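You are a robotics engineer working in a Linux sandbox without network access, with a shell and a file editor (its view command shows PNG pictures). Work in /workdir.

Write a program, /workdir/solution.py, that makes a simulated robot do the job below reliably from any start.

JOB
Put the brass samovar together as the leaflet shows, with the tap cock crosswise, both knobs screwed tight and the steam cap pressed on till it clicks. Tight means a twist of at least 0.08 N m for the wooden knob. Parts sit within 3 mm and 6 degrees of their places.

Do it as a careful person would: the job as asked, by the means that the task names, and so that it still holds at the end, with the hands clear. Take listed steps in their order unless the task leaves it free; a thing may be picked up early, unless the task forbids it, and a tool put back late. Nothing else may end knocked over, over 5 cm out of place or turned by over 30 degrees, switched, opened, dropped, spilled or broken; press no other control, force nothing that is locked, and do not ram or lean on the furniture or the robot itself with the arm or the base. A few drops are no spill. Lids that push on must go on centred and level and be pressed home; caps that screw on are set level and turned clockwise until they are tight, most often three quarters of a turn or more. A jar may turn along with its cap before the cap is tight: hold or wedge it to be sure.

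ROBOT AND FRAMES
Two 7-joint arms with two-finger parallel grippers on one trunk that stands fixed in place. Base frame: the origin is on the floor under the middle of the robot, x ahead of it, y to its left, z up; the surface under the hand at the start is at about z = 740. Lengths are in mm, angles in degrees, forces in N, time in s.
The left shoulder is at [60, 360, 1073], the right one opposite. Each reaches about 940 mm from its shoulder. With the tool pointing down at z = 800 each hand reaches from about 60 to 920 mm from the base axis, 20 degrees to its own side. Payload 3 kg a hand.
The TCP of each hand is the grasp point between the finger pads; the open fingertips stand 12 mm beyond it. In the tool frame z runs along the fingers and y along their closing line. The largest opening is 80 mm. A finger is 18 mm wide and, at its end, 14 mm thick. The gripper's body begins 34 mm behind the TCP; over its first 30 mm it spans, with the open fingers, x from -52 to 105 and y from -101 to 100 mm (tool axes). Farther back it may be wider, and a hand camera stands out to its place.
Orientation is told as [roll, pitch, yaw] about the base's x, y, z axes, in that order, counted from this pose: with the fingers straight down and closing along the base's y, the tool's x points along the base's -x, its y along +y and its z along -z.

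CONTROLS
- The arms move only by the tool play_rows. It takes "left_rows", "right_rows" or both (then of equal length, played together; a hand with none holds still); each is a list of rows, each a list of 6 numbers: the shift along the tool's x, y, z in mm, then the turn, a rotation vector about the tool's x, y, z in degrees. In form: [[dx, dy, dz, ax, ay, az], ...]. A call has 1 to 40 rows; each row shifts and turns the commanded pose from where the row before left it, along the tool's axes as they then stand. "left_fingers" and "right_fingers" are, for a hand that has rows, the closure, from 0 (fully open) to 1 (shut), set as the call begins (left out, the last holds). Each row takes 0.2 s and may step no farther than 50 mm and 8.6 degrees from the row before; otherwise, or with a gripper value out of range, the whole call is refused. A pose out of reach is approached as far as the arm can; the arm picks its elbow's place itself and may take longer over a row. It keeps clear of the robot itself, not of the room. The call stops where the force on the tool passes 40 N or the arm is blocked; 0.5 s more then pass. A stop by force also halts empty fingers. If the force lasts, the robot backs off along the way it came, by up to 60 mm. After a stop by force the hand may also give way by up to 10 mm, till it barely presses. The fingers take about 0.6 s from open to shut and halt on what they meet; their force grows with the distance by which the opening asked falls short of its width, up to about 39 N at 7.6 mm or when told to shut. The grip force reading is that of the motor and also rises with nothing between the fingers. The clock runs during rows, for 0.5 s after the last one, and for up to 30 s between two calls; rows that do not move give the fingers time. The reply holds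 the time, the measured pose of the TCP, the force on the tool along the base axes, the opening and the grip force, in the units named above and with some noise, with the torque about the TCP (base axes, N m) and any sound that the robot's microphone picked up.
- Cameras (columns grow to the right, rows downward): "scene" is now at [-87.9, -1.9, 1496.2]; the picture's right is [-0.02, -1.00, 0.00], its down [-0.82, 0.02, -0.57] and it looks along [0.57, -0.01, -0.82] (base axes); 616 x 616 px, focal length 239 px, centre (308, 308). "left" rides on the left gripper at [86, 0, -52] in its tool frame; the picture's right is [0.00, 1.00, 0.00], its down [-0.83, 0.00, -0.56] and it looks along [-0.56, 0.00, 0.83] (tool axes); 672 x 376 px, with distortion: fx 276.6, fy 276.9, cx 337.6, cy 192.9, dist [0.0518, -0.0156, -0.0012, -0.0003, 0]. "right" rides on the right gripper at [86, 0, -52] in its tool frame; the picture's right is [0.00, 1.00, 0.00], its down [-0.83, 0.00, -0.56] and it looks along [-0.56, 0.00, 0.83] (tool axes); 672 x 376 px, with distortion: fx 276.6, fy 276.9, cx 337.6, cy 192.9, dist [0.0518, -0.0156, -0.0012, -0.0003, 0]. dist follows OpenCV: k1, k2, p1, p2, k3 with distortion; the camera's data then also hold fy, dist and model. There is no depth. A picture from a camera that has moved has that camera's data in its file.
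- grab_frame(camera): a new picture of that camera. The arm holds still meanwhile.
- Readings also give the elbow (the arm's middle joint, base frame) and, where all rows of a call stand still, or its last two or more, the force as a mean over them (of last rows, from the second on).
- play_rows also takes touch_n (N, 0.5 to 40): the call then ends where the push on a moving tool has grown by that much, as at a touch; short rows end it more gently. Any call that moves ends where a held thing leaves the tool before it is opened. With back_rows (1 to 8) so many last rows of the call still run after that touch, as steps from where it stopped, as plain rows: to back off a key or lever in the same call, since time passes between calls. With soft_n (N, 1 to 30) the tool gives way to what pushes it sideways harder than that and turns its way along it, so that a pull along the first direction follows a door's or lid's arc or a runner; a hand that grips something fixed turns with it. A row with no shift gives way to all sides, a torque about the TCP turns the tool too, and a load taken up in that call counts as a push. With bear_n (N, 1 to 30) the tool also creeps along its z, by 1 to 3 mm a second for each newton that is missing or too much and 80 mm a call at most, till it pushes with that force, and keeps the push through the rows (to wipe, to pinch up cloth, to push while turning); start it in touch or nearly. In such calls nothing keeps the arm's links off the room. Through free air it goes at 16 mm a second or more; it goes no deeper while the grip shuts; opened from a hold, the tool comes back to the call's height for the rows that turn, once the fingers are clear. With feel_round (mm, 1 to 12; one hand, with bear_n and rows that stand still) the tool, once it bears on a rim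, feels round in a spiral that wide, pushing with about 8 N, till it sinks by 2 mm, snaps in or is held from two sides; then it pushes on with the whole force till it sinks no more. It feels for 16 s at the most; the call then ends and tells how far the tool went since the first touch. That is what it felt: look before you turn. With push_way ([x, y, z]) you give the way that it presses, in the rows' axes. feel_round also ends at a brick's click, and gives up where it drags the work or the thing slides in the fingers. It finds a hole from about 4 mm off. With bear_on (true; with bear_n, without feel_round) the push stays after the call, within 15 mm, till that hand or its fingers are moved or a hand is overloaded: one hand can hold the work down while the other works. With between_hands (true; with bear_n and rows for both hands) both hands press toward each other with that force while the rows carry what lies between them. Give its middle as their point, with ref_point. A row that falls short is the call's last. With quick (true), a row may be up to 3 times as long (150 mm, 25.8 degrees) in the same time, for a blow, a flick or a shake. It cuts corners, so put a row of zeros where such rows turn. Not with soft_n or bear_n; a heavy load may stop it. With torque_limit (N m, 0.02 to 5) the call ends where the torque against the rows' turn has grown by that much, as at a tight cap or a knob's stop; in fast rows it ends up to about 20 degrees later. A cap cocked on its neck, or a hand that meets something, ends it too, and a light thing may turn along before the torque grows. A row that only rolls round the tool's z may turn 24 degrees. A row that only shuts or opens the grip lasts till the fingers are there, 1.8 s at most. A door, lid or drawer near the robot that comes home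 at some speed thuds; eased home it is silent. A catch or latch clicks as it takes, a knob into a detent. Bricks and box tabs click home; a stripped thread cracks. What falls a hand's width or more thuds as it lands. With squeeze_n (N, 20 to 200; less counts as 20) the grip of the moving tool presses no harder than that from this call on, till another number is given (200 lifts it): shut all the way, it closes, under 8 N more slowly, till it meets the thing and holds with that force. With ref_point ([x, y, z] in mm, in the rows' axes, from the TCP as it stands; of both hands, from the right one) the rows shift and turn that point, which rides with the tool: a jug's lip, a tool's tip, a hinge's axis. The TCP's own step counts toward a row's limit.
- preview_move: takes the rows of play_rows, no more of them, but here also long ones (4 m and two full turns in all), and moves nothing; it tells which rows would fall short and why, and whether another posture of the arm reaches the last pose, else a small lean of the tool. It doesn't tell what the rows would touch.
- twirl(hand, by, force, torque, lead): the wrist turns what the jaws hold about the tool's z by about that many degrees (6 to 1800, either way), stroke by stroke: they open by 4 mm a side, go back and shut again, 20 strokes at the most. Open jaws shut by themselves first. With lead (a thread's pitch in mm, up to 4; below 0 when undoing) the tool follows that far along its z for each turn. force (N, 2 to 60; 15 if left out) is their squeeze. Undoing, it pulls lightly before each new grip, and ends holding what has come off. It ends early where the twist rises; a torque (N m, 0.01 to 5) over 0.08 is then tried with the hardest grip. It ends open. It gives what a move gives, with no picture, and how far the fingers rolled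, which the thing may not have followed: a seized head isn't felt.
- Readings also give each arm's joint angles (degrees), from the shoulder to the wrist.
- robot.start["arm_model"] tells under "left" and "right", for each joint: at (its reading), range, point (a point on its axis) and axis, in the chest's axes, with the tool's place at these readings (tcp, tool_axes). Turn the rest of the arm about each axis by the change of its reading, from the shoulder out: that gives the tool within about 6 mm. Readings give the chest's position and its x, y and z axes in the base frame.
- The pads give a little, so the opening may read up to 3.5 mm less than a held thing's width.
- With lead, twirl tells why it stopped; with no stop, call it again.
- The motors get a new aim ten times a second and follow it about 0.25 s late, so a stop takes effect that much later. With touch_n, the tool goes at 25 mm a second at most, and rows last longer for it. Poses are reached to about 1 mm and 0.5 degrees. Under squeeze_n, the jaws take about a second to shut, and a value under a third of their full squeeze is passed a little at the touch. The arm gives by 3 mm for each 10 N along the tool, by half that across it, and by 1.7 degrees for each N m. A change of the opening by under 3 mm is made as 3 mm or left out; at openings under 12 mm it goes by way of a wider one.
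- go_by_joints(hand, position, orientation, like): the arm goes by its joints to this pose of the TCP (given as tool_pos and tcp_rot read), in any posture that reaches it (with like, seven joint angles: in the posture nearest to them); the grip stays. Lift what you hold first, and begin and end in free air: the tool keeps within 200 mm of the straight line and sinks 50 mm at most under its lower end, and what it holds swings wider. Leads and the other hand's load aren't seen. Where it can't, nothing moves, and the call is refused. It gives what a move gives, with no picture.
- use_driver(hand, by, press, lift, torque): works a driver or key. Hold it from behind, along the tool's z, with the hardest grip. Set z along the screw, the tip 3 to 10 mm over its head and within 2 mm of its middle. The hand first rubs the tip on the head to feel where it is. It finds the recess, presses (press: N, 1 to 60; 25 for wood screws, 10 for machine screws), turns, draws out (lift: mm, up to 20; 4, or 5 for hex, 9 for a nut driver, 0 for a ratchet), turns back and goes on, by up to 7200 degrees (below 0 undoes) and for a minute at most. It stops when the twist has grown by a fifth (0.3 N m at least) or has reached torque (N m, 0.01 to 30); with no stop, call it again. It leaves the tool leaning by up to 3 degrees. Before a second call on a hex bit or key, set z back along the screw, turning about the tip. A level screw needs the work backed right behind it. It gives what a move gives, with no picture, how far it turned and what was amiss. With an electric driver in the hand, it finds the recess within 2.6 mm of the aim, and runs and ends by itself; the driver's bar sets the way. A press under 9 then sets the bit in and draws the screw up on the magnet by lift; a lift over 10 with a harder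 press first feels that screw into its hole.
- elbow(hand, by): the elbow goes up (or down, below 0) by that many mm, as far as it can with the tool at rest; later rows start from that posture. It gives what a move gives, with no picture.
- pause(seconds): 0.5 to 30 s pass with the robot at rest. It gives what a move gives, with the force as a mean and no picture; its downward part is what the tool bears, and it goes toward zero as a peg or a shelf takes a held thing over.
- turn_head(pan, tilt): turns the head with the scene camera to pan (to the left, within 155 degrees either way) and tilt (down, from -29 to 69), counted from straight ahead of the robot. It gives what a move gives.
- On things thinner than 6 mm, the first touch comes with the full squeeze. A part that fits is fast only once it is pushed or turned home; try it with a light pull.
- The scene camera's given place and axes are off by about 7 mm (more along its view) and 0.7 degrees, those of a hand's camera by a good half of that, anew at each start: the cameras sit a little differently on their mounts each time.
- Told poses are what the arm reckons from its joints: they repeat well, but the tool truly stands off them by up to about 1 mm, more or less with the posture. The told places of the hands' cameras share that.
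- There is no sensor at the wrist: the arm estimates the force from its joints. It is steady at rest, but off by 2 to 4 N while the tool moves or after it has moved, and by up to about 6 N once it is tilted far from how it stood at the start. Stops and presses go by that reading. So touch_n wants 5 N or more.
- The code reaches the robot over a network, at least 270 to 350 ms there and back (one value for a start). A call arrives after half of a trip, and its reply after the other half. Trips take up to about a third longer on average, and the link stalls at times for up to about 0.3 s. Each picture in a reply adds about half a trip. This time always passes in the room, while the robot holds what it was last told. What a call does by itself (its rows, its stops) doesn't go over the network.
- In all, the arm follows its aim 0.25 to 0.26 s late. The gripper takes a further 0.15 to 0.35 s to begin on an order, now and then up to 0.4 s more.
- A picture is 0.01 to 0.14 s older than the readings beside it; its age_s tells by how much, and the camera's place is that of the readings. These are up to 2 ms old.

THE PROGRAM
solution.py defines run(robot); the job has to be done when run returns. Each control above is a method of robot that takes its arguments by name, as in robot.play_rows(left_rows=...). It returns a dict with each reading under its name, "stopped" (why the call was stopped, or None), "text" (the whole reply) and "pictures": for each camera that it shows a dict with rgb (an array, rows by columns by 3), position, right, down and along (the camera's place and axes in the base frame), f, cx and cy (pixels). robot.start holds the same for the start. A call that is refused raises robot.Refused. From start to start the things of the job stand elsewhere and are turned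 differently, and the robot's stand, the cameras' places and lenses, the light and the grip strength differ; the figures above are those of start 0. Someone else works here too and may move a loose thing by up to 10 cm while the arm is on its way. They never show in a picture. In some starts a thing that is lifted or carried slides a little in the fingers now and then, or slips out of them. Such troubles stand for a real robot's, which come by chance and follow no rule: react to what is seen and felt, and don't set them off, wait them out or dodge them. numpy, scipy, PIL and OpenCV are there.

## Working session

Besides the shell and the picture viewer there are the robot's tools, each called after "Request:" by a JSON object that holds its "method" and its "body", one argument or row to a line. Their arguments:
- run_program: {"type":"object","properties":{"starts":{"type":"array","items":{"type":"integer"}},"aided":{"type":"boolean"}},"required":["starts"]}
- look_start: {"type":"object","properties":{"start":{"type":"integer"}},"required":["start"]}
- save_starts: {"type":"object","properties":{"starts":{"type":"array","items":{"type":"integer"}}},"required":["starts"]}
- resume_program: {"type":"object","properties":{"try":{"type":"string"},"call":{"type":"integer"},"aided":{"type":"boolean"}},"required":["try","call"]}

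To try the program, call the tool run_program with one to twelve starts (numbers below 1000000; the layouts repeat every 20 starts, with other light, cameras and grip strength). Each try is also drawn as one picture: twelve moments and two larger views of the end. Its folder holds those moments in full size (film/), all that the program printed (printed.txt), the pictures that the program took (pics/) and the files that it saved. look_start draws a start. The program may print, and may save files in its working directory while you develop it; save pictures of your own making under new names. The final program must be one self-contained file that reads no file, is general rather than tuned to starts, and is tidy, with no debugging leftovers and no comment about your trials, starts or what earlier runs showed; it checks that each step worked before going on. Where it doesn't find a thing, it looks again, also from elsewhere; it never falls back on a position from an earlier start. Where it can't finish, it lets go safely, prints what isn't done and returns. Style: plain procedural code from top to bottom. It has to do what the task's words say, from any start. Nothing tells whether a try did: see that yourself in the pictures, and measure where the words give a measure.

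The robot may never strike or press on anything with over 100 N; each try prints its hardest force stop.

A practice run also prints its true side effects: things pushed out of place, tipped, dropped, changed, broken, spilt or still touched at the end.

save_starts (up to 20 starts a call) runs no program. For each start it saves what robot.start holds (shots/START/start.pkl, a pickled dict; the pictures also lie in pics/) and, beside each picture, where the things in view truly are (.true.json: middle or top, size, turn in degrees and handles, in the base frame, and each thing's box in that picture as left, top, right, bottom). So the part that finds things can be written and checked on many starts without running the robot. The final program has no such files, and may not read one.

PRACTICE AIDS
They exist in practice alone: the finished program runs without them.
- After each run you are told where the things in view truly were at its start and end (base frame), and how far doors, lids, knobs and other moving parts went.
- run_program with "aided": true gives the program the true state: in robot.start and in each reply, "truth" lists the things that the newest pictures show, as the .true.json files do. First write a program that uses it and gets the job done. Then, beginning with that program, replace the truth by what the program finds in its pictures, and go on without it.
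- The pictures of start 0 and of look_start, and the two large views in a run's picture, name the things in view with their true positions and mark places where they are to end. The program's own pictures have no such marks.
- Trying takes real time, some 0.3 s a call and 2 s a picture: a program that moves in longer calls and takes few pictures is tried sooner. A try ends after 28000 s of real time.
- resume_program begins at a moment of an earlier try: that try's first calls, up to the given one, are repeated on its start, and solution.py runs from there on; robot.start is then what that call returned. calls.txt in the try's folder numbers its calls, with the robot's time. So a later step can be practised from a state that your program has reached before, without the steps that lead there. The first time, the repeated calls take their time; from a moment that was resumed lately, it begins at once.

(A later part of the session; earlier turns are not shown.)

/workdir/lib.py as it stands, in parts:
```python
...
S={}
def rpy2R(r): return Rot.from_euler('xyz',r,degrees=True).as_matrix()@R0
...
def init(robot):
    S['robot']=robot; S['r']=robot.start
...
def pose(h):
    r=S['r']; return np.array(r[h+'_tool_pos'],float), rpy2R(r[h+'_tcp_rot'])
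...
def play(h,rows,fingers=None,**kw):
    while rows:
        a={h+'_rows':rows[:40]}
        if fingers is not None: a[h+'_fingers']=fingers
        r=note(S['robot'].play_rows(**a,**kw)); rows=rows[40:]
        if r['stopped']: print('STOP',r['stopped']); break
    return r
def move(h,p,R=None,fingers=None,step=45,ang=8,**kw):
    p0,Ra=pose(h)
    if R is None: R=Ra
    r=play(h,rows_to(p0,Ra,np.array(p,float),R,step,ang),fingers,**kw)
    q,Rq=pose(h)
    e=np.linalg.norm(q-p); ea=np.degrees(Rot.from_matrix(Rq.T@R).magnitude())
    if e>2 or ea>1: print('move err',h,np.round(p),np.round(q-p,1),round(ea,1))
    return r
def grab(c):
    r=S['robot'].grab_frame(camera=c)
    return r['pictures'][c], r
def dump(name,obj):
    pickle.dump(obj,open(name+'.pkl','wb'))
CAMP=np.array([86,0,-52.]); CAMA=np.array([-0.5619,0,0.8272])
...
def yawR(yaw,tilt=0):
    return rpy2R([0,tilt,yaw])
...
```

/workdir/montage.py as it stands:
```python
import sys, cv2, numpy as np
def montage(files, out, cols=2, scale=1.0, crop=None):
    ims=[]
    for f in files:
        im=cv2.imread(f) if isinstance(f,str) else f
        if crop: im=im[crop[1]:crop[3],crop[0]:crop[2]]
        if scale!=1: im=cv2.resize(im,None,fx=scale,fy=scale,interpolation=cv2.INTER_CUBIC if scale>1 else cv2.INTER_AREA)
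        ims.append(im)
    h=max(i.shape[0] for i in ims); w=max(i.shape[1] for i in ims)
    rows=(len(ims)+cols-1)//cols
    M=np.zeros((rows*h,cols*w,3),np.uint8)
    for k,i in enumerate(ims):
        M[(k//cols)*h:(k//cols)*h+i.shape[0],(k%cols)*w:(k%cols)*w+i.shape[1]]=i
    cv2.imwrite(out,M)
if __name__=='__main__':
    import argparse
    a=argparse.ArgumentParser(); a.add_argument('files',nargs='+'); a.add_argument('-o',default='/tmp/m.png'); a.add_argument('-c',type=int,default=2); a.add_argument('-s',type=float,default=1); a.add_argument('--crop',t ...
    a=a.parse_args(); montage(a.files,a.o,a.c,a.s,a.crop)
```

```bash
cd /workdir; python3 - <<'E'
import pickle,numpy as np
from lib import *
np.set_printoptions(suppress=True,precision=4,linewidth=150)
for s in range(5):
    st=pickle.load(open(f'shots/{s}/start.pkl','rb'))
    for c in ('left','right'):
        pic=st['pictures'][c]; am=st['arm_model'][c]
        p=np.array(st[c+'_tool_pos']); R=rpy2R(st[c+'_tcp_rot'])
        R2=np.array(am['tool_axes']).T
        M=R.T@np.array([pic['right'],pic['down'],pic['along']]).T
        print(s,c,R.T@(pic['position']-p),M[:,0],M[:,2], st['chest position'], np.array(am['tcp'])+[0,0,1073]-p)
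E
cat > vis.py <<'E'
import numpy as np, cv2
from scipy.spatial.transform import Rotation as Rot
from scipy.optimize import least_squares
from scipy.ndimage import map_coordinates
def camera(pic,cal=np.zeros(6)):
    A=np.array([pic['right'],pic['down'],pic['along']],float).T
    u,_,v=np.linalg.svd(A); A=u@v
    return np.array(pic['position'])+A@cal[:3], A@Rot.from_rotvec(np.radians(cal[3:])).as_matrix()
def project(pic,P,cal=np.zeros(6)):
    C,A=camera(pic,cal)
    q=(np.asarray(P,float)-C)@A
    x=q[...,0]/q[...,2]; y=q[...,1]/q[...,2]
    if 'dist' in pic:
        k1,k2,p1,p2,k3=pic['dist']; r2=x*x+y*y; g=1+r2*(k1+r2*(k2+r2*k3))
        x,y=x*g+2*p1*x*y+p2*(r2+2*x*x), y*g+p1*(r2+2*y*y)+2*p2*x*y
    return np.stack([pic['f']*x+pic['cx']-OFF,pic.get('fy',pic['f'])*y+pic['cy']-OFF],-1)
OFF=0.0
def rays(pic,uv,cal=np.zeros(6)):
    C,A=camera(pic,cal)
    K=np.array([[pic['f'],0,pic['cx']-OFF],[0,pic.get('fy',pic['f']),pic['cy']-OFF],[0,0,1]])
    n=cv2.undistortPoints(np.asarray(uv,float).reshape(-1,1,2),K,np.array(pic.get('dist',np.zeros(5)))).reshape(-1,2)
    d=np.c_[n,np.ones(len(n))]@A.T
    return C,d/np.linalg.norm(d,axis=1)[:,None]
def onplane(pic,uv,z,cal=np.zeros(6)):
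    C,d=rays(pic,uv,cal); return C+d*((z-C[2])/d[:,2])[:,None]
def rectify(pic,o,ex,ey,w,h,res,cal=np.zeros(6)):
    a=(np.arange(int(w/res))+.5)*res-w/2; b=(np.arange(int(h/res))+.5)*res-h/2
    P=np.array(o)+a[None,:,None]*np.array(ex)+b[:,None,None]*np.array(ey)
    uv=project(pic,P,cal).astype(np.float32)
    return cv2.remap(pic['rgb'],uv[...,0],uv[...,1],cv2.INTER_CUBIC)
def warm(pic):
    im=pic['rgb'].astype(np.float32); return im[...,0]-im[...,2]
def lum(pic): return pic['rgb'].astype(np.float32).mean(2)
def search(F,uv,n,reach,sign):
    t=np.arange(-reach-1,reach+1.01,0.25)
    Q=uv[:,None]+t[None,:,None]*n[:,None]
    v=map_coordinates(F,[Q[...,1],Q[...,0]],order=3,mode='nearest')
    g=(v[:,8:]-v[:,:-8])*sign; tt=t[4:-4]
    k=g.argmax(1); i=np.arange(len(k)); ok=(k>0)&(k<g.shape[1]-1); k=np.clip(k,1,g.shape[1]-2)
    a,b,c=g[i,k-1],g[i,k],g[i,k+1]
    d=tt[k]+0.25*np.clip(0.5*(a-c)/np.minimum(a-2*b+c,-1e-6),-1,1)
    return d,b*ok
def circ(c,r,z,a):
    return np.stack([c[0]+r*np.cos(a),c[1]+r*np.sin(a),z+0*a],-1)
def edge_circle(pic,F,c,r,z,sign,reach,cal,arc=None,n=72):
    C,_=camera(pic,cal); a0=np.arctan2(C[1]-c[1],C[0]-c[0])
    a=a0+np.radians(np.linspace(-180,180,n,endpoint=False) if arc is None else np.linspace(arc[0],arc[1],n))
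    uv=project(pic,circ(c,r,z,a),cal); t=project(pic,circ(c,r,z,a+1e-3),cal)-uv
    nn=np.c_[t[:,1],-t[:,0]]; nn/=np.linalg.norm(nn,axis=1)[:,None]
    nn*=np.sign(((project(pic,circ(c,r+.1,z,a),cal)-uv)*nn).sum(1))[:,None]
    d,w=search(F,uv,nn,reach,sign)
    ok=w>6
    return a[ok],(uv+d[:,None]*nn)[ok],nn[ok]
E
cat > cal1.py <<'E'
import pickle,sys
from vis import *
np.set_printoptions(suppress=True,precision=2,linewidth=150)
sh=pickle.load(open('runs/004_start4/shots.pkl','rb'))
# circles: tag, r, z, sign(outward gradient of warm), arc
C=[['foot',31.5,802,1,(-100,100)],['foot',66,747,-1,(-110,110)],['lid',73,748,-1,None],['lid',22,769,1,(-70,70)],['crown',18,770,1,None],['crown',29.5,780,-1,(100,260)],['tlid',24,749,-1,None],['grate',29.5,744,-1,(60,300)],['block',7.2,770,1,None],['boiler',18.5,908,1,None],['boiler',75,875,-1,(130,230)],['teapot',24,812,-1,(150,210)]][:11]
cen={'foot':[555,36],'lid':[680,-321],'crown':[634,-168],'tlid':[717,-495],'grate':[495,243],'block':[485,350],'boiler':[744.5,284]}
tags=list(cen)
x=np.r_[np.zeros(12),np.ravel([cen[t] for t in tags]),np.ravel([[c[1],c[2]] for c in C])].astype(float)
def un(x): return {'right':x[:6],'left':x[6:12]},dict(zip(tags,x[12:12+2*len(tags)].reshape(-1,2))),x[12+2*len(tags):].reshape(-1,2)
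for it,reach in enumerate([12,8,5,4,3,2,2]):
    cal,ce,rz=un(x); obs=[]
    for k,c in enumerate(C):
        if it<2 and c[0] in('block','boiler'): continue
        for j,s in enumerate(sh):
            if s['tag']==c[0]:
                rr=reach if c[0] not in('block','boiler') else [0,0,10,6,4,3,2][it]
                obs.append((s,k,j)+edge_circle(s['pic'],warm(s['pic']),ce[c[0]],*rz[k],c[3],rr,cal[s['h']],c[4],40))
    x0=x.copy()
    def res(x,split=False):
        cal,ce,rz=un(x); o=[]
        for s,k,j,a,uv,n in obs:
            o.append(((project(s['pic'],circ(ce[C[k][0]],*rz[k],a),cal[s['h']])-uv)*n).sum(1))
        if split: return o
        return np.concatenate(o+[(x-x0)*(1 if it<2 else 0.05)])
    x=least_squares(res,x,loss='cauchy',f_scale=max(.3,reach/5)).x
    print(it,np.median(abs(res(x))))
cal,ce,rz=un(x); print(cal,ce)
for c,v in zip(C,rz): print(c[0],v[0].round(2),(v[1]-740).round(2))
print([(o[2],round(float(np.median(abs(r))),2)) for o,r in zip(obs,res(x,True))])
pickle.dump((cal,ce),open('cal4.pkl','wb'))
E
time python3 cal1.py
```

```text
0 left [ 86.6016   0.8489 -51.5   ] [ 0.0017  1.     -0.0022] [-0.5621  0.0029  0.8271] [-0.1, -0.3, 1073.0] [-0.1  0.   0. ]
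0 right [ 87.2  -0.4 -51.8] [ 0.0013  1.     -0.0021] [-0.5616  0.0025  0.8274] [-0.1, -0.3, 1073.0] [ 0.  -0.1  0. ]
1 left [ 87.2   0.3 -51.7] [0.0002 1.     0.    ] [-0.5628  0.0001  0.8266] [0.1, -0.2, 1072.9] [-0.3  0.1  0. ]
1 right [ 86.3093  -0.5    -52.0507] [-0.0002  1.     -0.0005] [-0.5626  0.0003  0.8268] [0.1, -0.2, 1072.9] [0.1 0.1 0.1]
2 left [ 85.4  -0.4 -51.7] [-0.0011  1.      0.0009] [-0.5627 -0.0013  0.8266] [-0.0, -0.0, 1073.1] [-0.1  0.   0.1]
2 right [ 86.4   0.8 -51.8] [-0.0016  1.      0.001 ] [-0.5628 -0.0017  0.8266] [-0.0, -0.0, 1073.1] [0.  0.2 0. ]
3 left [ 85.8   0.6 -51.6] [-0.001   1.     -0.0005] [-0.5622 -0.0001  0.827 ] [0.1, 0.1, 1073.0] [-0.1  0.1  0. ]
3 right [ 86.8012   0.197  -51.8   ] [ 0.0003  1.     -0.0003] [-0.5625  0.0005  0.8268] [0.1, 0.1, 1073.0] [ 0.  -0.1  0. ]
4 left [ 86.2  -0.6 -51.9] [0.0018 1.     0.0019] [-0.5622 -0.0006  0.827 ] [0.0, 0.1, 1073.0] [0.1 0.1 0.1]
4 right [ 86.2908   0.1496 -51.7495] [0.0022 1.     0.0016] [-0.5631 -0.      0.8263] [0.0, 0.1, 1073.0] [-0.1  0.1  0. ]
0 0.20912234526469076
1 0.18651252085021242
2 0.21879714245985415
3 0.1918521328835699
4 0.18677014735005149
5 0.1771086054626333
6 0.17711526586757181
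{'right': array([-1.31, -1.32,  2.88,  0.25, -0.02,  0.34]), 'left': array([ -3.11,   3.43, -11.05,  -0.15,   0.32,   0.14])} {'foot': array([555.61,  35.4 ]), 'lid': array([ 680.42, -321.2 ]), 'crown': array([ 634.33, -168.67]), 'tlid': array([ 717.41, -494.88]), 'grate': array([494.75, 242.41]), 'block': array([479.98, 348.9 ]), 'boiler': array([741.28, 289.02])}
foot 31.52 59.44
foot 66.91 7.7
lid 74.86 10.22
lid 25.16 28.76
crown 19.37 29.17
crown 30.48 39.47
tlid 24.87 8.74
grate 30.24 3.16
block 6.98 29.94
boiler 19.85 168.45
boiler 73.78 125.6
[(0, 0.31), (1, 0.45), (2, 0.34), (3, 0.12), (4, 0.71), (30, 0.32), (31, 0.26), (32, 0.49), (33, 0.27), (34, 0.43), (0, 0.16), (1, 0.15), (2, 0.29), (3, 0.15), (4, 0.3), (30, 0.24), (31, 0.17), (32, 0.22), (33, 0.39), (34, 0.18), (5, 0.11), (6, 0.18), (7, 0.22), (8, 0.09), (9, 0.21), (5, 0.12), (6, 0.09), (7, 0.17), (8, 0.09), (9, 0.09), (10, 0.13), (11, 0.15), (12, 0.18), (13, 0.14), (14, 0.44), (10, 0.07), (11, 0.15), (12, 0.36), (13, 0.08), (14, 0.26), (20, 0.11), (21, 0.11), (22, 0.15), (23, 0.17), (24, 0.36), (35, 0.21), (36, 0.25), (37, 0.14), (38, 0.25), (39, 0.64), (50, 0.15), (51, 0.38), (52, 0.35), (53, 0.39), (54, 0.26), (55, 0.19), (56, 0.22), (57, 0.2), (58, 0.24), (59, 0.38), (55, 0.1), (56, 0.15), (57, 0.19), (58, 0.06), (59, 0.14)]
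real	0m14.352s
user	0m18.069s
sys	0m0.662s
```

```bash
cd /workdir; python3 - <<'E'
import pickle
print([ (pickle.load(open(f'shots/{s}/start.pkl','rb'))['pictures']['scene']['f'],pickle.load(open(f'shots/{s}/start.pkl','rb'))['pictures']['left']['f']) for s in range(20)])
import re
s=open('vis.py').read()
s=s.replace("Rot.from_rotvec(np.radians(cal[3:]))","Rot.from_rotvec(np.radians(cal[3:6]))")
s=s.replace("    return np.stack([pic['f']*x+pic['cx']-OFF,pic.get('fy',pic['f'])*y+pic['cy']-OFF],-1)","""    e=np.r_[cal[6:],np.zeros(4)]; z=1+e[0]/100+e[3]/100*(x*x+y*y)
    return np.stack([z*pic['f']*x+pic['cx']+e[1],z*pic.get('fy',pic['f'])*y+pic['cy']+e[2]],-1)""")
s=s.replace("""    K=np.array([[pic['f'],0,pic['cx']-OFF],[0,pic.get('fy',pic['f']),pic['cy']-OFF],[0,0,1]])""","""    e=np.r_[cal[6:],np.zeros(4)]; z=1+e[0]/100
    K=np.array([[z*pic['f'],0,pic['cx']+e[1]],[0,z*pic.get('fy',pic['f']),pic['cy']+e[2]],[0,0,1]])""")
open('vis.py','w').write(s)
s=open('cal1.py').read()
s=s.replace("np.zeros(12)","np.zeros(18)").replace("x[:6]","x[:9]").replace("x[6:12]","x[9:18]").replace("x[12:12+","x[18:18+").replace("x[12+2","x[18+2")
open('cal1.py','w').write(s)
E
python3 cal1.py
```

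```text
[(238.7, 276.6), (236.6, 276.6), (229.5, 276.6), (288.5, 276.6), (276.9, 276.6), (255.9, 276.6), (292.7, 276.6), (276.5, 276.6), (293.9, 276.6), (301.0, 276.6), (249.1, 276.6), (232.8, 276.6), (304.1, 276.6), (289.3, 276.6), (232.8, 276.6), (282.0, 276.6), (244.4, 276.6), (253.9, 276.6), (283.0, 276.6), (306.7, 276.6)]
0 0.21666241253688678
1 0.19280319691566955
2 0.21970341736835947
3 0.1838581557282929
4 0.1745779766835393
5 0.16750035534960192
6 0.1679343925000001
{'right': array([-1.2 , -1.2 ,  2.41, -0.02,  0.13,  0.33,  0.32,  0.94,  1.63]), 'left': array([ -2.82,   3.64, -10.77,  -0.57,   1.15,   0.01,  -0.17,   4.54,   2.55])} {'foot': array([555.62,  35.41]), 'lid': array([ 680.44, -321.18]), 'crown': array([ 634.32, -168.67]), 'tlid': array([ 717.4 , -494.88]), 'grate': array([494.72, 242.39]), 'block': array([480.06, 348.89]), 'boiler': array([741.32, 288.97])}
foot 31.5 59.33
foot 66.75 7.72
lid 74.7 10.2
lid 25.16 28.7
crown 19.36 29.1
crown 30.48 39.39
tlid 24.84 8.68
grate 30.15 3.14
block 6.95 29.91
boiler 19.84 168.05
boiler 73.88 125.03
[(0, 0.3), (1, 0.42), (2, 0.34), (3, 0.13), (4, 0.71), (30, 0.36), (31, 0.27), (32, 0.48), (33, 0.26), (34, 0.44), (0, 0.15), (1, 0.14), (2, 0.28), (3, 0.15), (4, 0.29), (30, 0.14), (31, 0.17), (32, 0.33), (33, 0.42), (34, 0.24), (5, 0.13), (6, 0.19), (7, 0.24), (8, 0.08), (9, 0.15), (5, 0.1), (6, 0.09), (7, 0.17), (8, 0.1), (9, 0.09), (10, 0.14), (11, 0.14), (12, 0.21), (13, 0.1), (14, 0.41), (10, 0.08), (11, 0.13), (12, 0.36), (13, 0.08), (14, 0.26), (20, 0.11), (21, 0.12), (22, 0.15), (23, 0.15), (24, 0.34), (35, 0.2), (36, 0.25), (37, 0.17), (38, 0.17), (39, 0.53), (50, 0.15), (51, 0.32), (52, 0.32), (53, 0.41), (54, 0.23), (55, 0.17), (56, 0.16), (57, 0.14), (58, 0.24), (59, 0.36), (55, 0.1), (56, 0.09), (57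, 0.14), (58, 0.06), (59, 0.11)]
```

```bash
cd /workdir; cat >> lib.py <<'E'
def shot(h,tag):
    pic,r=grab(h)
    o='left' if h=='right' else 'right'
    S.setdefault('shots',[]).append(dict(h=h,pic=pic,pose=pose(h),other=pose(o),tag=tag,truth=r.get('truth'),r={k:v for k,v in S['r'].items() if k not in('pictures','truth')}))
    return pic
def grip(h,w,n=5,**kw):
    return play(h,[[0.]*6]*n,float(np.clip(1-w/80,0,1)),**kw)
def show(h,txt=''):
    r=S['r']; print(txt,r[h+'_tool_pos'],r[h+'_tcp_rot'],'F',r[h+'_wrist_force'],'T',r[h+'_wrist_torque'],'open',r[h+'_opening'],r[h+'_gripper_force'],[ (k,v) for k,v in r.items() if not(k.startswith(('left','right','chest','head')) or k in('text','pictures','truth','clock')) and v is not None])
def over(h,p,R,z=1000,w=None):
    p0,_=pose(h)
    z=max(z,p[2])
    if p0[2]<z-2: move(h,[p0[0],p0[1],z])
    move(h,[p[0],p[1],z],R,None if w is None else 1-w/80)
    move(h,p,R)
E
cat > e3.py <<'E'
def run(robot):
    init(robot)
    def station(c,sg,pt,d,el=0):
        R=yawR(90*sg,-55.8-el); cam=np.array(pt)-R@CAMA*d
        move(c,cam-R@CAMP,R)
    def examine(h,tag,p,yaw,w,dz,d):
        c='right' if h=='left' else 'left'; sg=1 if c=='right' else -1
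        R=yawR(yaw)
        over(h,np.array(p)+[0,0,60],R,1030,w); move(h,p,R,step=15); grip(h,0,7); show(h,tag)
        shot(h,tag+'_own')
        move(h,[p[0],p[1],p[2]+30],R,step=10); show(h,'up'); 
        move(h,[p[0],p[1],1030],R,step=25)
        move(h,[480,30*sg,1030],yawR(-60*sg),step=30); grip(h,0,3); show(h,'held')
        shot(h,tag+'_own')
        station(c,sg,[480,30*sg,1030+dz],d+60); station(c,sg,[480,30*sg,1030+dz],d); shot(c,tag)
        station(c,sg,[480,30*sg,1030+dz],d,20); shot(c,tag+'_under')
        station(c,sg,[480,30*sg,1030+dz],d+60)
        if tag in('boiler','cock','teapot'):
            move(h,[480,30*sg,1030],yawR(0 if tag!='teapot' else 30),step=30); shot(c,tag+'_b')
        move(c,[400,-350*sg,1050],yawR(45*sg,-20))
        move(h,[p[0],p[1],1030],R,step=30); move(h,np.array(p)+[0,0,15],R,step=25); move(h,np.array(p)+[0,0,0.5],R,step=5); grip(h,w); move(h,[p[0],p[1],1030])
    move('right',[400,-350,1050],yawR(45,-20))
    examine('left','grate',[494.8,242.4,760],0,40,-15,170)
    examine('left','cock',[515,153,788],-4+90,40,-30,170)
    examine('left','boiler',[741.3,289,893],4,75,-90,260)
    examine('left','foot',[555.6,35.4,790],-30,80,-30,200)
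    examine('left','knob',[698,-11,754],20,40,-5,160)
    move('left',[400,350,1050],yawR(-45,-20))
    examine('right','crown',[634.3,-168.6,765],20,80,-15,170)
    examine('right','lid',[680.4,-321.2,770],4+45,75,-20,200)
    examine('right','teapot',[501,-451,806],28,75,-40,190)
    examine('right','tlid',[717.4,-494.9,766],0,40,-15,160)
    dump('shots',S['shots'])
E
cat > t.py <<'E'
import pickle
from vis import *
sh=pickle.load(open('runs/004_start4/shots.pkl','rb')); cal,ce=pickle.load(open('cal4.pkl','rb'))
c=np.array([496.,-454]);r=20;z=812
for it in range(5):
    obs=[(s,)+edge_circle(s['pic'],lum(s['pic']),c,r,z,1,[14,8,4,3,2][it],cal['right'],(-70,70),40) for s in sh if s['tag']=='teapot']
    f=lambda x: np.concatenate([((project(s['pic'],circ(x[:2],x[2],x[3],a),cal['right'])-uv)*n).sum(1) for s,a,uv,n in obs])
    x=least_squares(f,np.r_[c,r,812],loss='cauchy').x; c=x[:2]; r=x[2]; print(x,np.median(abs(f(x))))
E
python3 t.py
```

```text
[ 492.6311216  -456.04872974   20.46408055  811.8770384 ] 0.22650097965344806
[ 492.74213765 -455.92704083   20.6567446   811.80559748] 0.1301484014004696
[ 492.746728   -455.92364885   20.66913505  811.82315325] 0.12653617491843885
[ 492.75320103 -455.91756445   20.67901829  811.83509629] 0.12036250466874798
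[ 492.75485023 -455.91559204   20.68200419  811.83905365] 0.11239823070409477
```

```bash
cd /workdir; sed -i 's/\[501,-451,806\]/[492.8,-455.9,808]/' e3.py; cat lib.py e3.py > solution.py
```

```text
(no output)
```

Request:
{"method": "run_program", "body": {
  "starts": [4],
  "aided": true
}}

```text
start 4: the program ran to its end; ended at 400 s after 208 calls; force stops 2, the hardest at 56 N; side effects: none; picture: runs/005_start4/film.png
truly, at the start (base frame, mm): samovar foot middle [555.0, 36.0, 771.0], turned 170.0 degrees; fire grate middle [495.0, 243.0, 753.0], turned 90.0 degrees; samovar boiler middle [701.0, 287.0, 824.0], turned -86.0 degrees; tap cock middle [515.0, 153.0, 769.0], turned 86.0 degrees; samovar lid middle [680.0, -321.0, 754.0], turned -86.0 degrees; samovar crown middle [634.0, -168.0, 760.0], turned -55.0 degrees; small teapot middle [496.0, -454.0, 776.0], turned -152.0 degrees; small teapot lid middle [717.0, -495.0, 755.0], turned 155.0 degrees; wooden knob middle [698.0, -11.0, 751.0], turned -160.0 degrees; wooden knob middle [681.0, -55.0, 751.0], turned 0.0 degrees; steam cap middle [458.0, 142.0, 748.0], turned 179.0 degrees
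truly, at the end (base frame, mm): samovar foot middle [504.0, 38.0, 771.0], turned 149.0 degrees; fire grate middle [496.0, 242.0, 753.0], turned 90.0 degrees; samovar boiler middle [702.0, 286.0, 824.0], turned -86.0 degrees; tap cock middle [515.0, 152.0, 769.0], turned 86.0 degrees; samovar lid middle [680.0, -321.0, 754.0], turned -86.0 degrees; samovar crown middle [634.0, -169.0, 760.0], turned -59.0 degrees; small teapot middle [495.0, -455.0, 776.0], turned -152.0 degrees; small teapot lid middle [717.0, -495.0, 755.0], turned 154.0 degrees; wooden knob middle [703.0, -12.0, 750.0], turned -44.0 degrees; wooden knob middle [681.0, -55.0, 751.0], turned 0.0 degrees; steam cap middle [458.0, 142.0, 748.0], turned 179.0 degrees; leaflet middle [940.0, -293.0, 873.0], turned -103.0 degrees

move err right [ 634. -169. 1030.] [1.8 0.7 1.4] 0.3
move err right [ 634. -169.  780.] [1.  0.5 6.5] 0.4
STOP stopped in row 4 (right hand): the force on the tool passed its limit at 44 N (the readings are from after the stop); the commanded pose is now the measured one
move err right [ 634. -169.  766.] [ 2.4  0.7 20.5] 0.5
lid [680.1, -321.4, 769.7] [-0.4, -0.2, 48.7] F [-2.9, 0.5, 3.3] T [0.1, 0.01, 0.09] open 55.6 33.5 [('stops so far', '1, the hardest at 44 N')]
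up [681.4, -320.7, 799.8] [0.1, 0.1, 49.2] F [-1.0, -1.2, -0.6] T [0.31, -0.13, 0.01] open 55.6 32.7 [('stops so far', '1, the hardest at 44 N')]
held [479.1, -30.9, 1030.4] [0.0, -0.2, 60.3] F [-0.4, 0.9, 0.0] T [0.01, -0.14, 0.04] open 55.6 32.5 [('stops so far', '1, the hardest at 44 N')]
move err left [ 480.   79. 1052.] [ 0.6  2.  -0.1] 0.1
STOP stopped in row 1 (right hand): the force on the tool passed its limit at 56 N (the readings are from after the stop); the commanded pose is now the measured one
teapot [493.6, -455.4, 811.9] [-0.2, -0.2, 27.9] F [-2.2, 0.9, 6.4] T [0.01, -0.07, 0.07] open 47.6 32.6 [('stopped', 'stopped in row 1 (right hand): the force on the tool passed its limit at 56 N (the readings are from after the stop); the commanded pose is now the measured one'), ('stops so far', '2, the hardest at 56 N'), ('stopped in row 1 (right hand)', 'the force on the tool passed its limit at 56 N (the readings are from after the stop); the commanded pose is now the measured one')]
up [492.2, -456.3, 837.2] [-0.1, -0.2, 27.9] F [-2.1, -0.3, -1.4] T [0.16, -0.25, 0.03] open 47.6 32.6 [('stops so far', '2, the hardest at 56 N')]
held [479.7, -30.1, 1030.1] [-0.1, -0.1, 59.8] F [-0.8, -0.8, -2.2] T [0.2, -0.15, 0.08] open 47.6 32.9 [('stops so far', '2, the hardest at 56 N')]
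move err right [ 493. -456. 1030.] [-2.1 -0.1  0.5] 0.0
move err right [ 493. -456.  808.] [ 0.1 -0.7  3.5] 0.2
move err right [ 493. -456. 1030.] [ 0.   1.1 -3.7] 0.1
tlid [717.8, -495.0, 767.3] [0.2, 0.0, 0.3] F [-0.8, 1.2, 4.7] T [-0.07, -0.21, 0.05] open 14.8 33.2 [('stops so far', '2, the hardest at 56 N')]
up [717.6, -494.5, 794.6] [0.0, 0.0, -0.2] F [-1.1, 0.1, 0.7] T [0.11, -0.12, 0.06] open 14.8 33.3 [('stops so far', '2, the hardest at 56 N')]
held [479.1, -30.3, 1029.7] [-0.1, -0.2, 60.2] F [-1.4, -0.6, 0.6] T [0.11, -0.28, -0.01] open 14.8 32.6 [('stops so far', '2, the hardest at 56 N')]
move err right [ 717. -495.  766.] [-0.3  0.2  4.9] 0.6
move err right [ 717. -495. 1030.] [-0.7  1.1 -5.8] 0.0
```

```bash
cd /workdir; cut -c1-230 runs/005_start4/printed.txt | head -48; cat > view2.py <<'E'
import pickle,sys,cv2,numpy as np
from montage import montage
sh=pickle.load(open(sys.argv[1],'rb'))
ids=[int(i) for i in sys.argv[2].split(',')] if sys.argv[2][0].isdigit() else [k for k,s in enumerate(sh) if sys.argv[2]=='all' or s['tag'] in sys.argv[2].split(',')]
sc=float(sys.argv[3]); cols=int(sys.argv[4]); crop=[int(v) for v in sys.argv[5:9]] or [0,0,672,376]
ims=[]
for k in ids:
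    s=sh[k]; im=s['pic']['rgb'][crop[1]:crop[3],crop[0]:crop[2],::-1]
    im=cv2.resize(cv2.rotate(im,cv2.ROTATE_180),None,fx=sc,fy=sc,interpolation=cv2.INTER_CUBIC if sc>1 else cv2.INTER_AREA)
    cv2.putText(im,f"{k} {s['tag']}",(3,14),0,0.45,(0,255,255),1)
    ims.append(im)
montage(ims,'/tmp/m.png',cols)
E
python3 view2.py runs/005_start4/shots.pkl all 0.65 7 150 0 525 376
```

```text
grate [495.0, 241.9, 759.8] [0.0, 0.0, 0.0] F [-0.3, -0.1, 1.4] T [-0.04, -0.02, -0.06] open 14.6 32.9 []
up [495.3, 243.2, 789.9] [0.0, 0.1, 0.0] F [0.9, -1.1, -3.4] T [0.2, 0.14, -0.1] open 14.6 32.8 []
held [480.5, 30.0, 1029.8] [0.0, -0.1, -59.9] F [0.2, 0.4, -2.3] T [0.1, -0.13, 0.05] open 14.6 32.5 []
cock [514.6, 153.3, 788.3] [0.0, 0.0, 85.9] F [-0.2, -0.7, -0.5] T [0.16, -0.1, 0.08] open 6.0 32.8 []
up [515.2, 153.0, 817.6] [0.0, 0.0, 85.9] F [0.7, -0.3, -2.6] T [-0.08, 0.04, -0.17] open 6.0 34.1 []
held [479.7, 30.5, 1030.5] [-0.1, -0.1, -60.1] F [1.7, 0.5, -2.5] T [-0.13, 0.15, -0.14] open 6.0 32.9 []
boiler [740.9, 289.5, 892.3] [0.0, -0.1, 4.3] F [0.3, 1.7, -0.7] T [-0.26, 0.18, 0.05] open 48.0 32.9 []
up [742.0, 288.5, 923.4] [0.1, -0.1, 3.8] F [0.7, 0.2, -9.9] T [-0.06, 0.17, -0.13] open 48.0 33.4 []
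held [479.1, 31.5, 1029.6] [-0.2, -0.2, -60.1] F [-0.2, -0.3, -8.7] T [-0.09, 0.13, -0.05] open 48.0 32.2 []
foot [555.5, 36.3, 790.5] [0.0, 0.2, -29.8] F [1.3, 2.7, -1.0] T [-0.39, 0.16, -0.06] open 72.0 32.9 []
up [555.7, 35.3, 818.3] [0.2, 0.1, -29.8] F [0.4, 0.2, -10.8] T [0.09, 0.0, -0.25] open 71.8 32.7 []
STOP stopped in row 4 (left hand): the held thing left the tool; the commanded pose is now the measured one
held [480.8, 30.1, 1030.0] [0.1, -0.2, -59.7] F [1.7, -1.1, -2.0] T [0.1, 0.23, -0.02] open 0.0 25.6 []
knob [698.1, -10.4, 753.6] [-0.2, 0.1, 20.0] F [1.5, 0.9, -0.2] T [-0.03, 0.36, -0.01] open 19.4 33.3 []
up [697.7, -11.5, 784.2] [0.2, -0.2, 20.0] F [0.2, 0.8, -2.8] T [-0.07, 0.12, -0.09] open 19.4 33.4 []
held [480.4, 30.3, 1029.3] [0.0, -0.4, -60.0] F [2.1, -0.1, 0.5] T [0.0, 0.43, 0.05] open 19.4 33.2 []
move err left [ 400  350 1050] [-1.3 -1.2 -2.3] 0.4
crown [634.1, -168.7, 764.7] [0.1, -0.1, 19.9] F [-1.1, -0.7, 0.0] T [0.15, -0.18, 0.22] open 58.4 32.5 []
up [634.3, -168.5, 795.0] [-0.2, 0.4, 19.9] F [-0.1, -0.2, 0.4] T [0.12, -0.09, 0.08] open 57.2 32.2 []
held [479.4, -30.5, 1029.0] [-0.1, 0.0, 60.0] F [-1.4, 0.7, -0.7] T [0.03, -0.23, 0.03] open 57.2 32.7 []
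move err left [ 400  350 1050] [ 0.   0.7 -2. ] 0.5
move err right [ 634. -169. 1030.] [1.8 0.7 1.4] 0.3
move err right [ 634. -169.  780.] [1.  0.5 6.5] 0.4
STOP stopped in row 4 (right hand): the force on the tool passed its limit at 44 N (the readings are from after the stop); the commanded pose is now the measured one
move err right [ 634. -169.  766.] [ 2.4  0.7 20.5] 0.5
lid [680.1, -321.4, 769.7] [-0.4, -0.2, 48.7] F [-2.9, 0.5, 3.3] T [0.1, 0.01, 0.09] open 55.6 33.5 [('stops so far', '1, the hardest at 44 N')]
up [681.4, -320.7, 799.8] [0.1, 0.1, 49.2] F [-1.0, -1.2, -0.6] T [0.31, -0.13, 0.01] open 55.6 32.7 [('stops so far', '1, the hardest at 44 N')]
held [479.1, -30.9, 1030.4] [0.0, -0.2, 60.3] F [-0.4, 0.9, 0.0] T [0.01, -0.14, 0.04] open 55.6 32.5 [('stops so far', '1, the hardest at 44 N')]
move err left [ 480.   79. 1052.] [ 0.6  2.  -0.1] 0.1
STOP stopped in row 1 (right hand): the force on the tool passed its limit at 56 N (the readings are from after the stop); the commanded pose is now the measured one
teapot [493.6, -455.4, 811.9] [-0.2, -0.2, 27.9] F [-2.2, 0.9, 6.4] T [0.01, -0.07, 0.07] open 47.6 32.6 [('stopped', 'stopped in row 1 (right hand): the force on the tool passed its limit at 56 N (the readings are from after the 
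up [492.2, -456.3, 837.2] [-0.1, -0.2, 27.9] F [-2.1, -0.3, -1.4] T [0.16, -0.25, 0.03] open 47.6 32.6 [('stops so far', '2, the hardest at 56 N')]
held [479.7, -30.1, 1030.1] [-0.1, -0.1, 59.8] F [-0.8, -0.8, -2.2] T [0.2, -0.15, 0.08] open 47.6 32.9 [('stops so far', '2, the hardest at 56 N')]
move err right [ 493. -456. 1030.] [-2.1 -0.1  0.5] 0.0
move err right [ 493. -456.  808.] [ 0.1 -0.7  3.5] 0.2
move err right [ 493. -456. 1030.] [ 0.   1.1 -3.7] 0.1
tlid [717.8, -495.0, 767.3] [0.2, 0.0, 0.3] F [-0.8, 1.2, 4.7] T [-0.07, -0.21, 0.05] open 14.8 33.2 [('stops so far', '2, the hardest at 56 N')]
up [717.6, -494.5, 794.6] [0.0, 0.0, -0.2] F [-1.1, 0.1, 0.7] T [0.11, -0.12, 0.06] open 14.8 33.3 [('stops so far', '2, the hardest at 56 N')]
held [479.1, -30.3, 1029.7] [-0.1, -0.2, 60.2] F [-1.4, -0.6, 0.6] T [0.11, -0.28, -0.01] open 14.8 32.6 [('stops so far', '2, the hardest at 56 N')]
move err right [ 717. -495.  766.] [-0.3  0.2  4.9] 0.6
move err right [ 717. -495. 1030.] [-0.7  1.1 -5.8] 0.0
```

View /tmp/m.png

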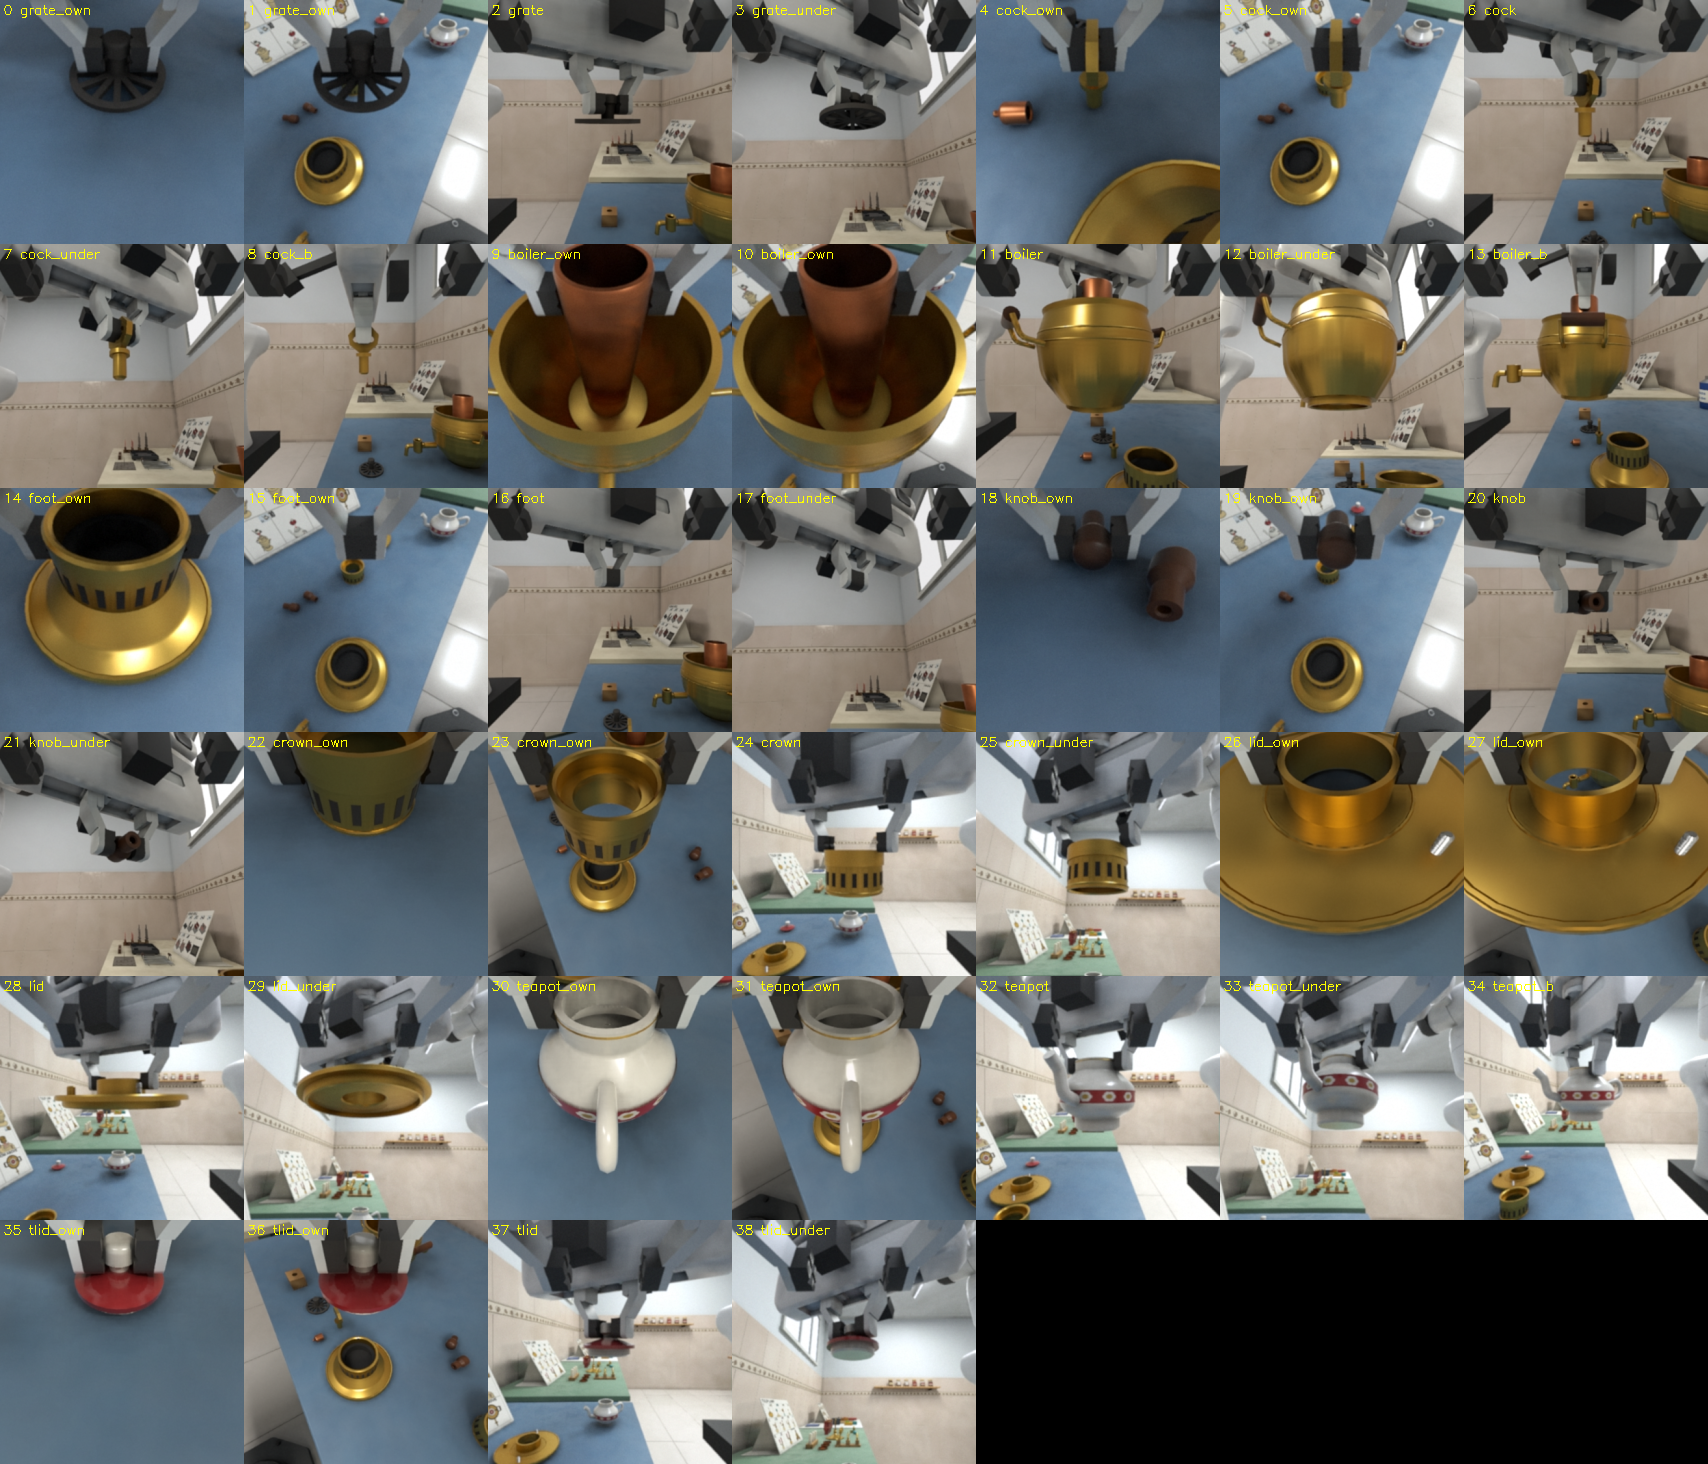

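```bash
cd /workdir; cat > prof.py <<'E'
import pickle,sys
from vis import *
from montage import montage
sh=pickle.load(open('runs/005_start4/shots.pkl','rb')); cal,ce=pickle.load(open('cal4.pkl','rb'))
def grid(im,w,h,res,z0,step=10,big=50):
    im=np.ascontiguousarray(im[:,:,::-1]); ov=im.copy()
    for v in range(-300,301,step):
        x=int(round((v+w/2)/res-.5)); cv2.line(ov,(x,0),(x,im.shape[0]),(0,255,0) if v%big==0 else (255,255,255),1)
        y=int(round((z0-v+h/2)/res-.5)); cv2.line(ov,(0,y),(im.shape[1],y),(0,255,0) if v%big==0 else (255,255,255),1)
    im=cv2.addWeighted(im,.75,ov,.25,0)
    for v in range(-300,301,step*2):
        cv2.putText(im,str(v),(int((v+w/2)/res)-8,12),0,0.38,(0,0,255),1); cv2.putText(im,str(v),(0,int((z0-v+h/2)/res)+4),0,0.38,(0,0,255),1)
    return im
def side(k,w,h,res,z0,zb,step=10):
    s=sh[k]; p=s['other'][0].copy(); C,A=camera(s['pic'],cal[s['h']])
    d=p-C; d[2]=0; d/=np.linalg.norm(d); ex=np.cross(d,[0,0,1])
    o=p+[0,0,zb+z0]
    return grid(rectify(s['pic'],o,ex,[0,0,-1],w,h,res,cal[s['h']]),w,h,res,z0,step)
if __name__=='__main__':
    montage([side(13,340,250,.3,110,-152.3)],'/tmp/m1.png',1)
    montage([side(2,80,70,.2,20,-20,5),side(8,80,70,.2,30,-48.3,5),side(24,80,70,.2,20,-45,5),side(37,80,70,.2,15,-26,5),side(6,80,70,.2,30,-48.3,5),side(20,80,70,.2,15,-13.6,5)],'/tmp/m2.png',3)
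    montage([side(28,180,70,.2,15,-29),side(34,180,100,.2,40,-71)],'/tmp/m3.png',1)
E
python3 prof.py
```

```text
(no output)
```

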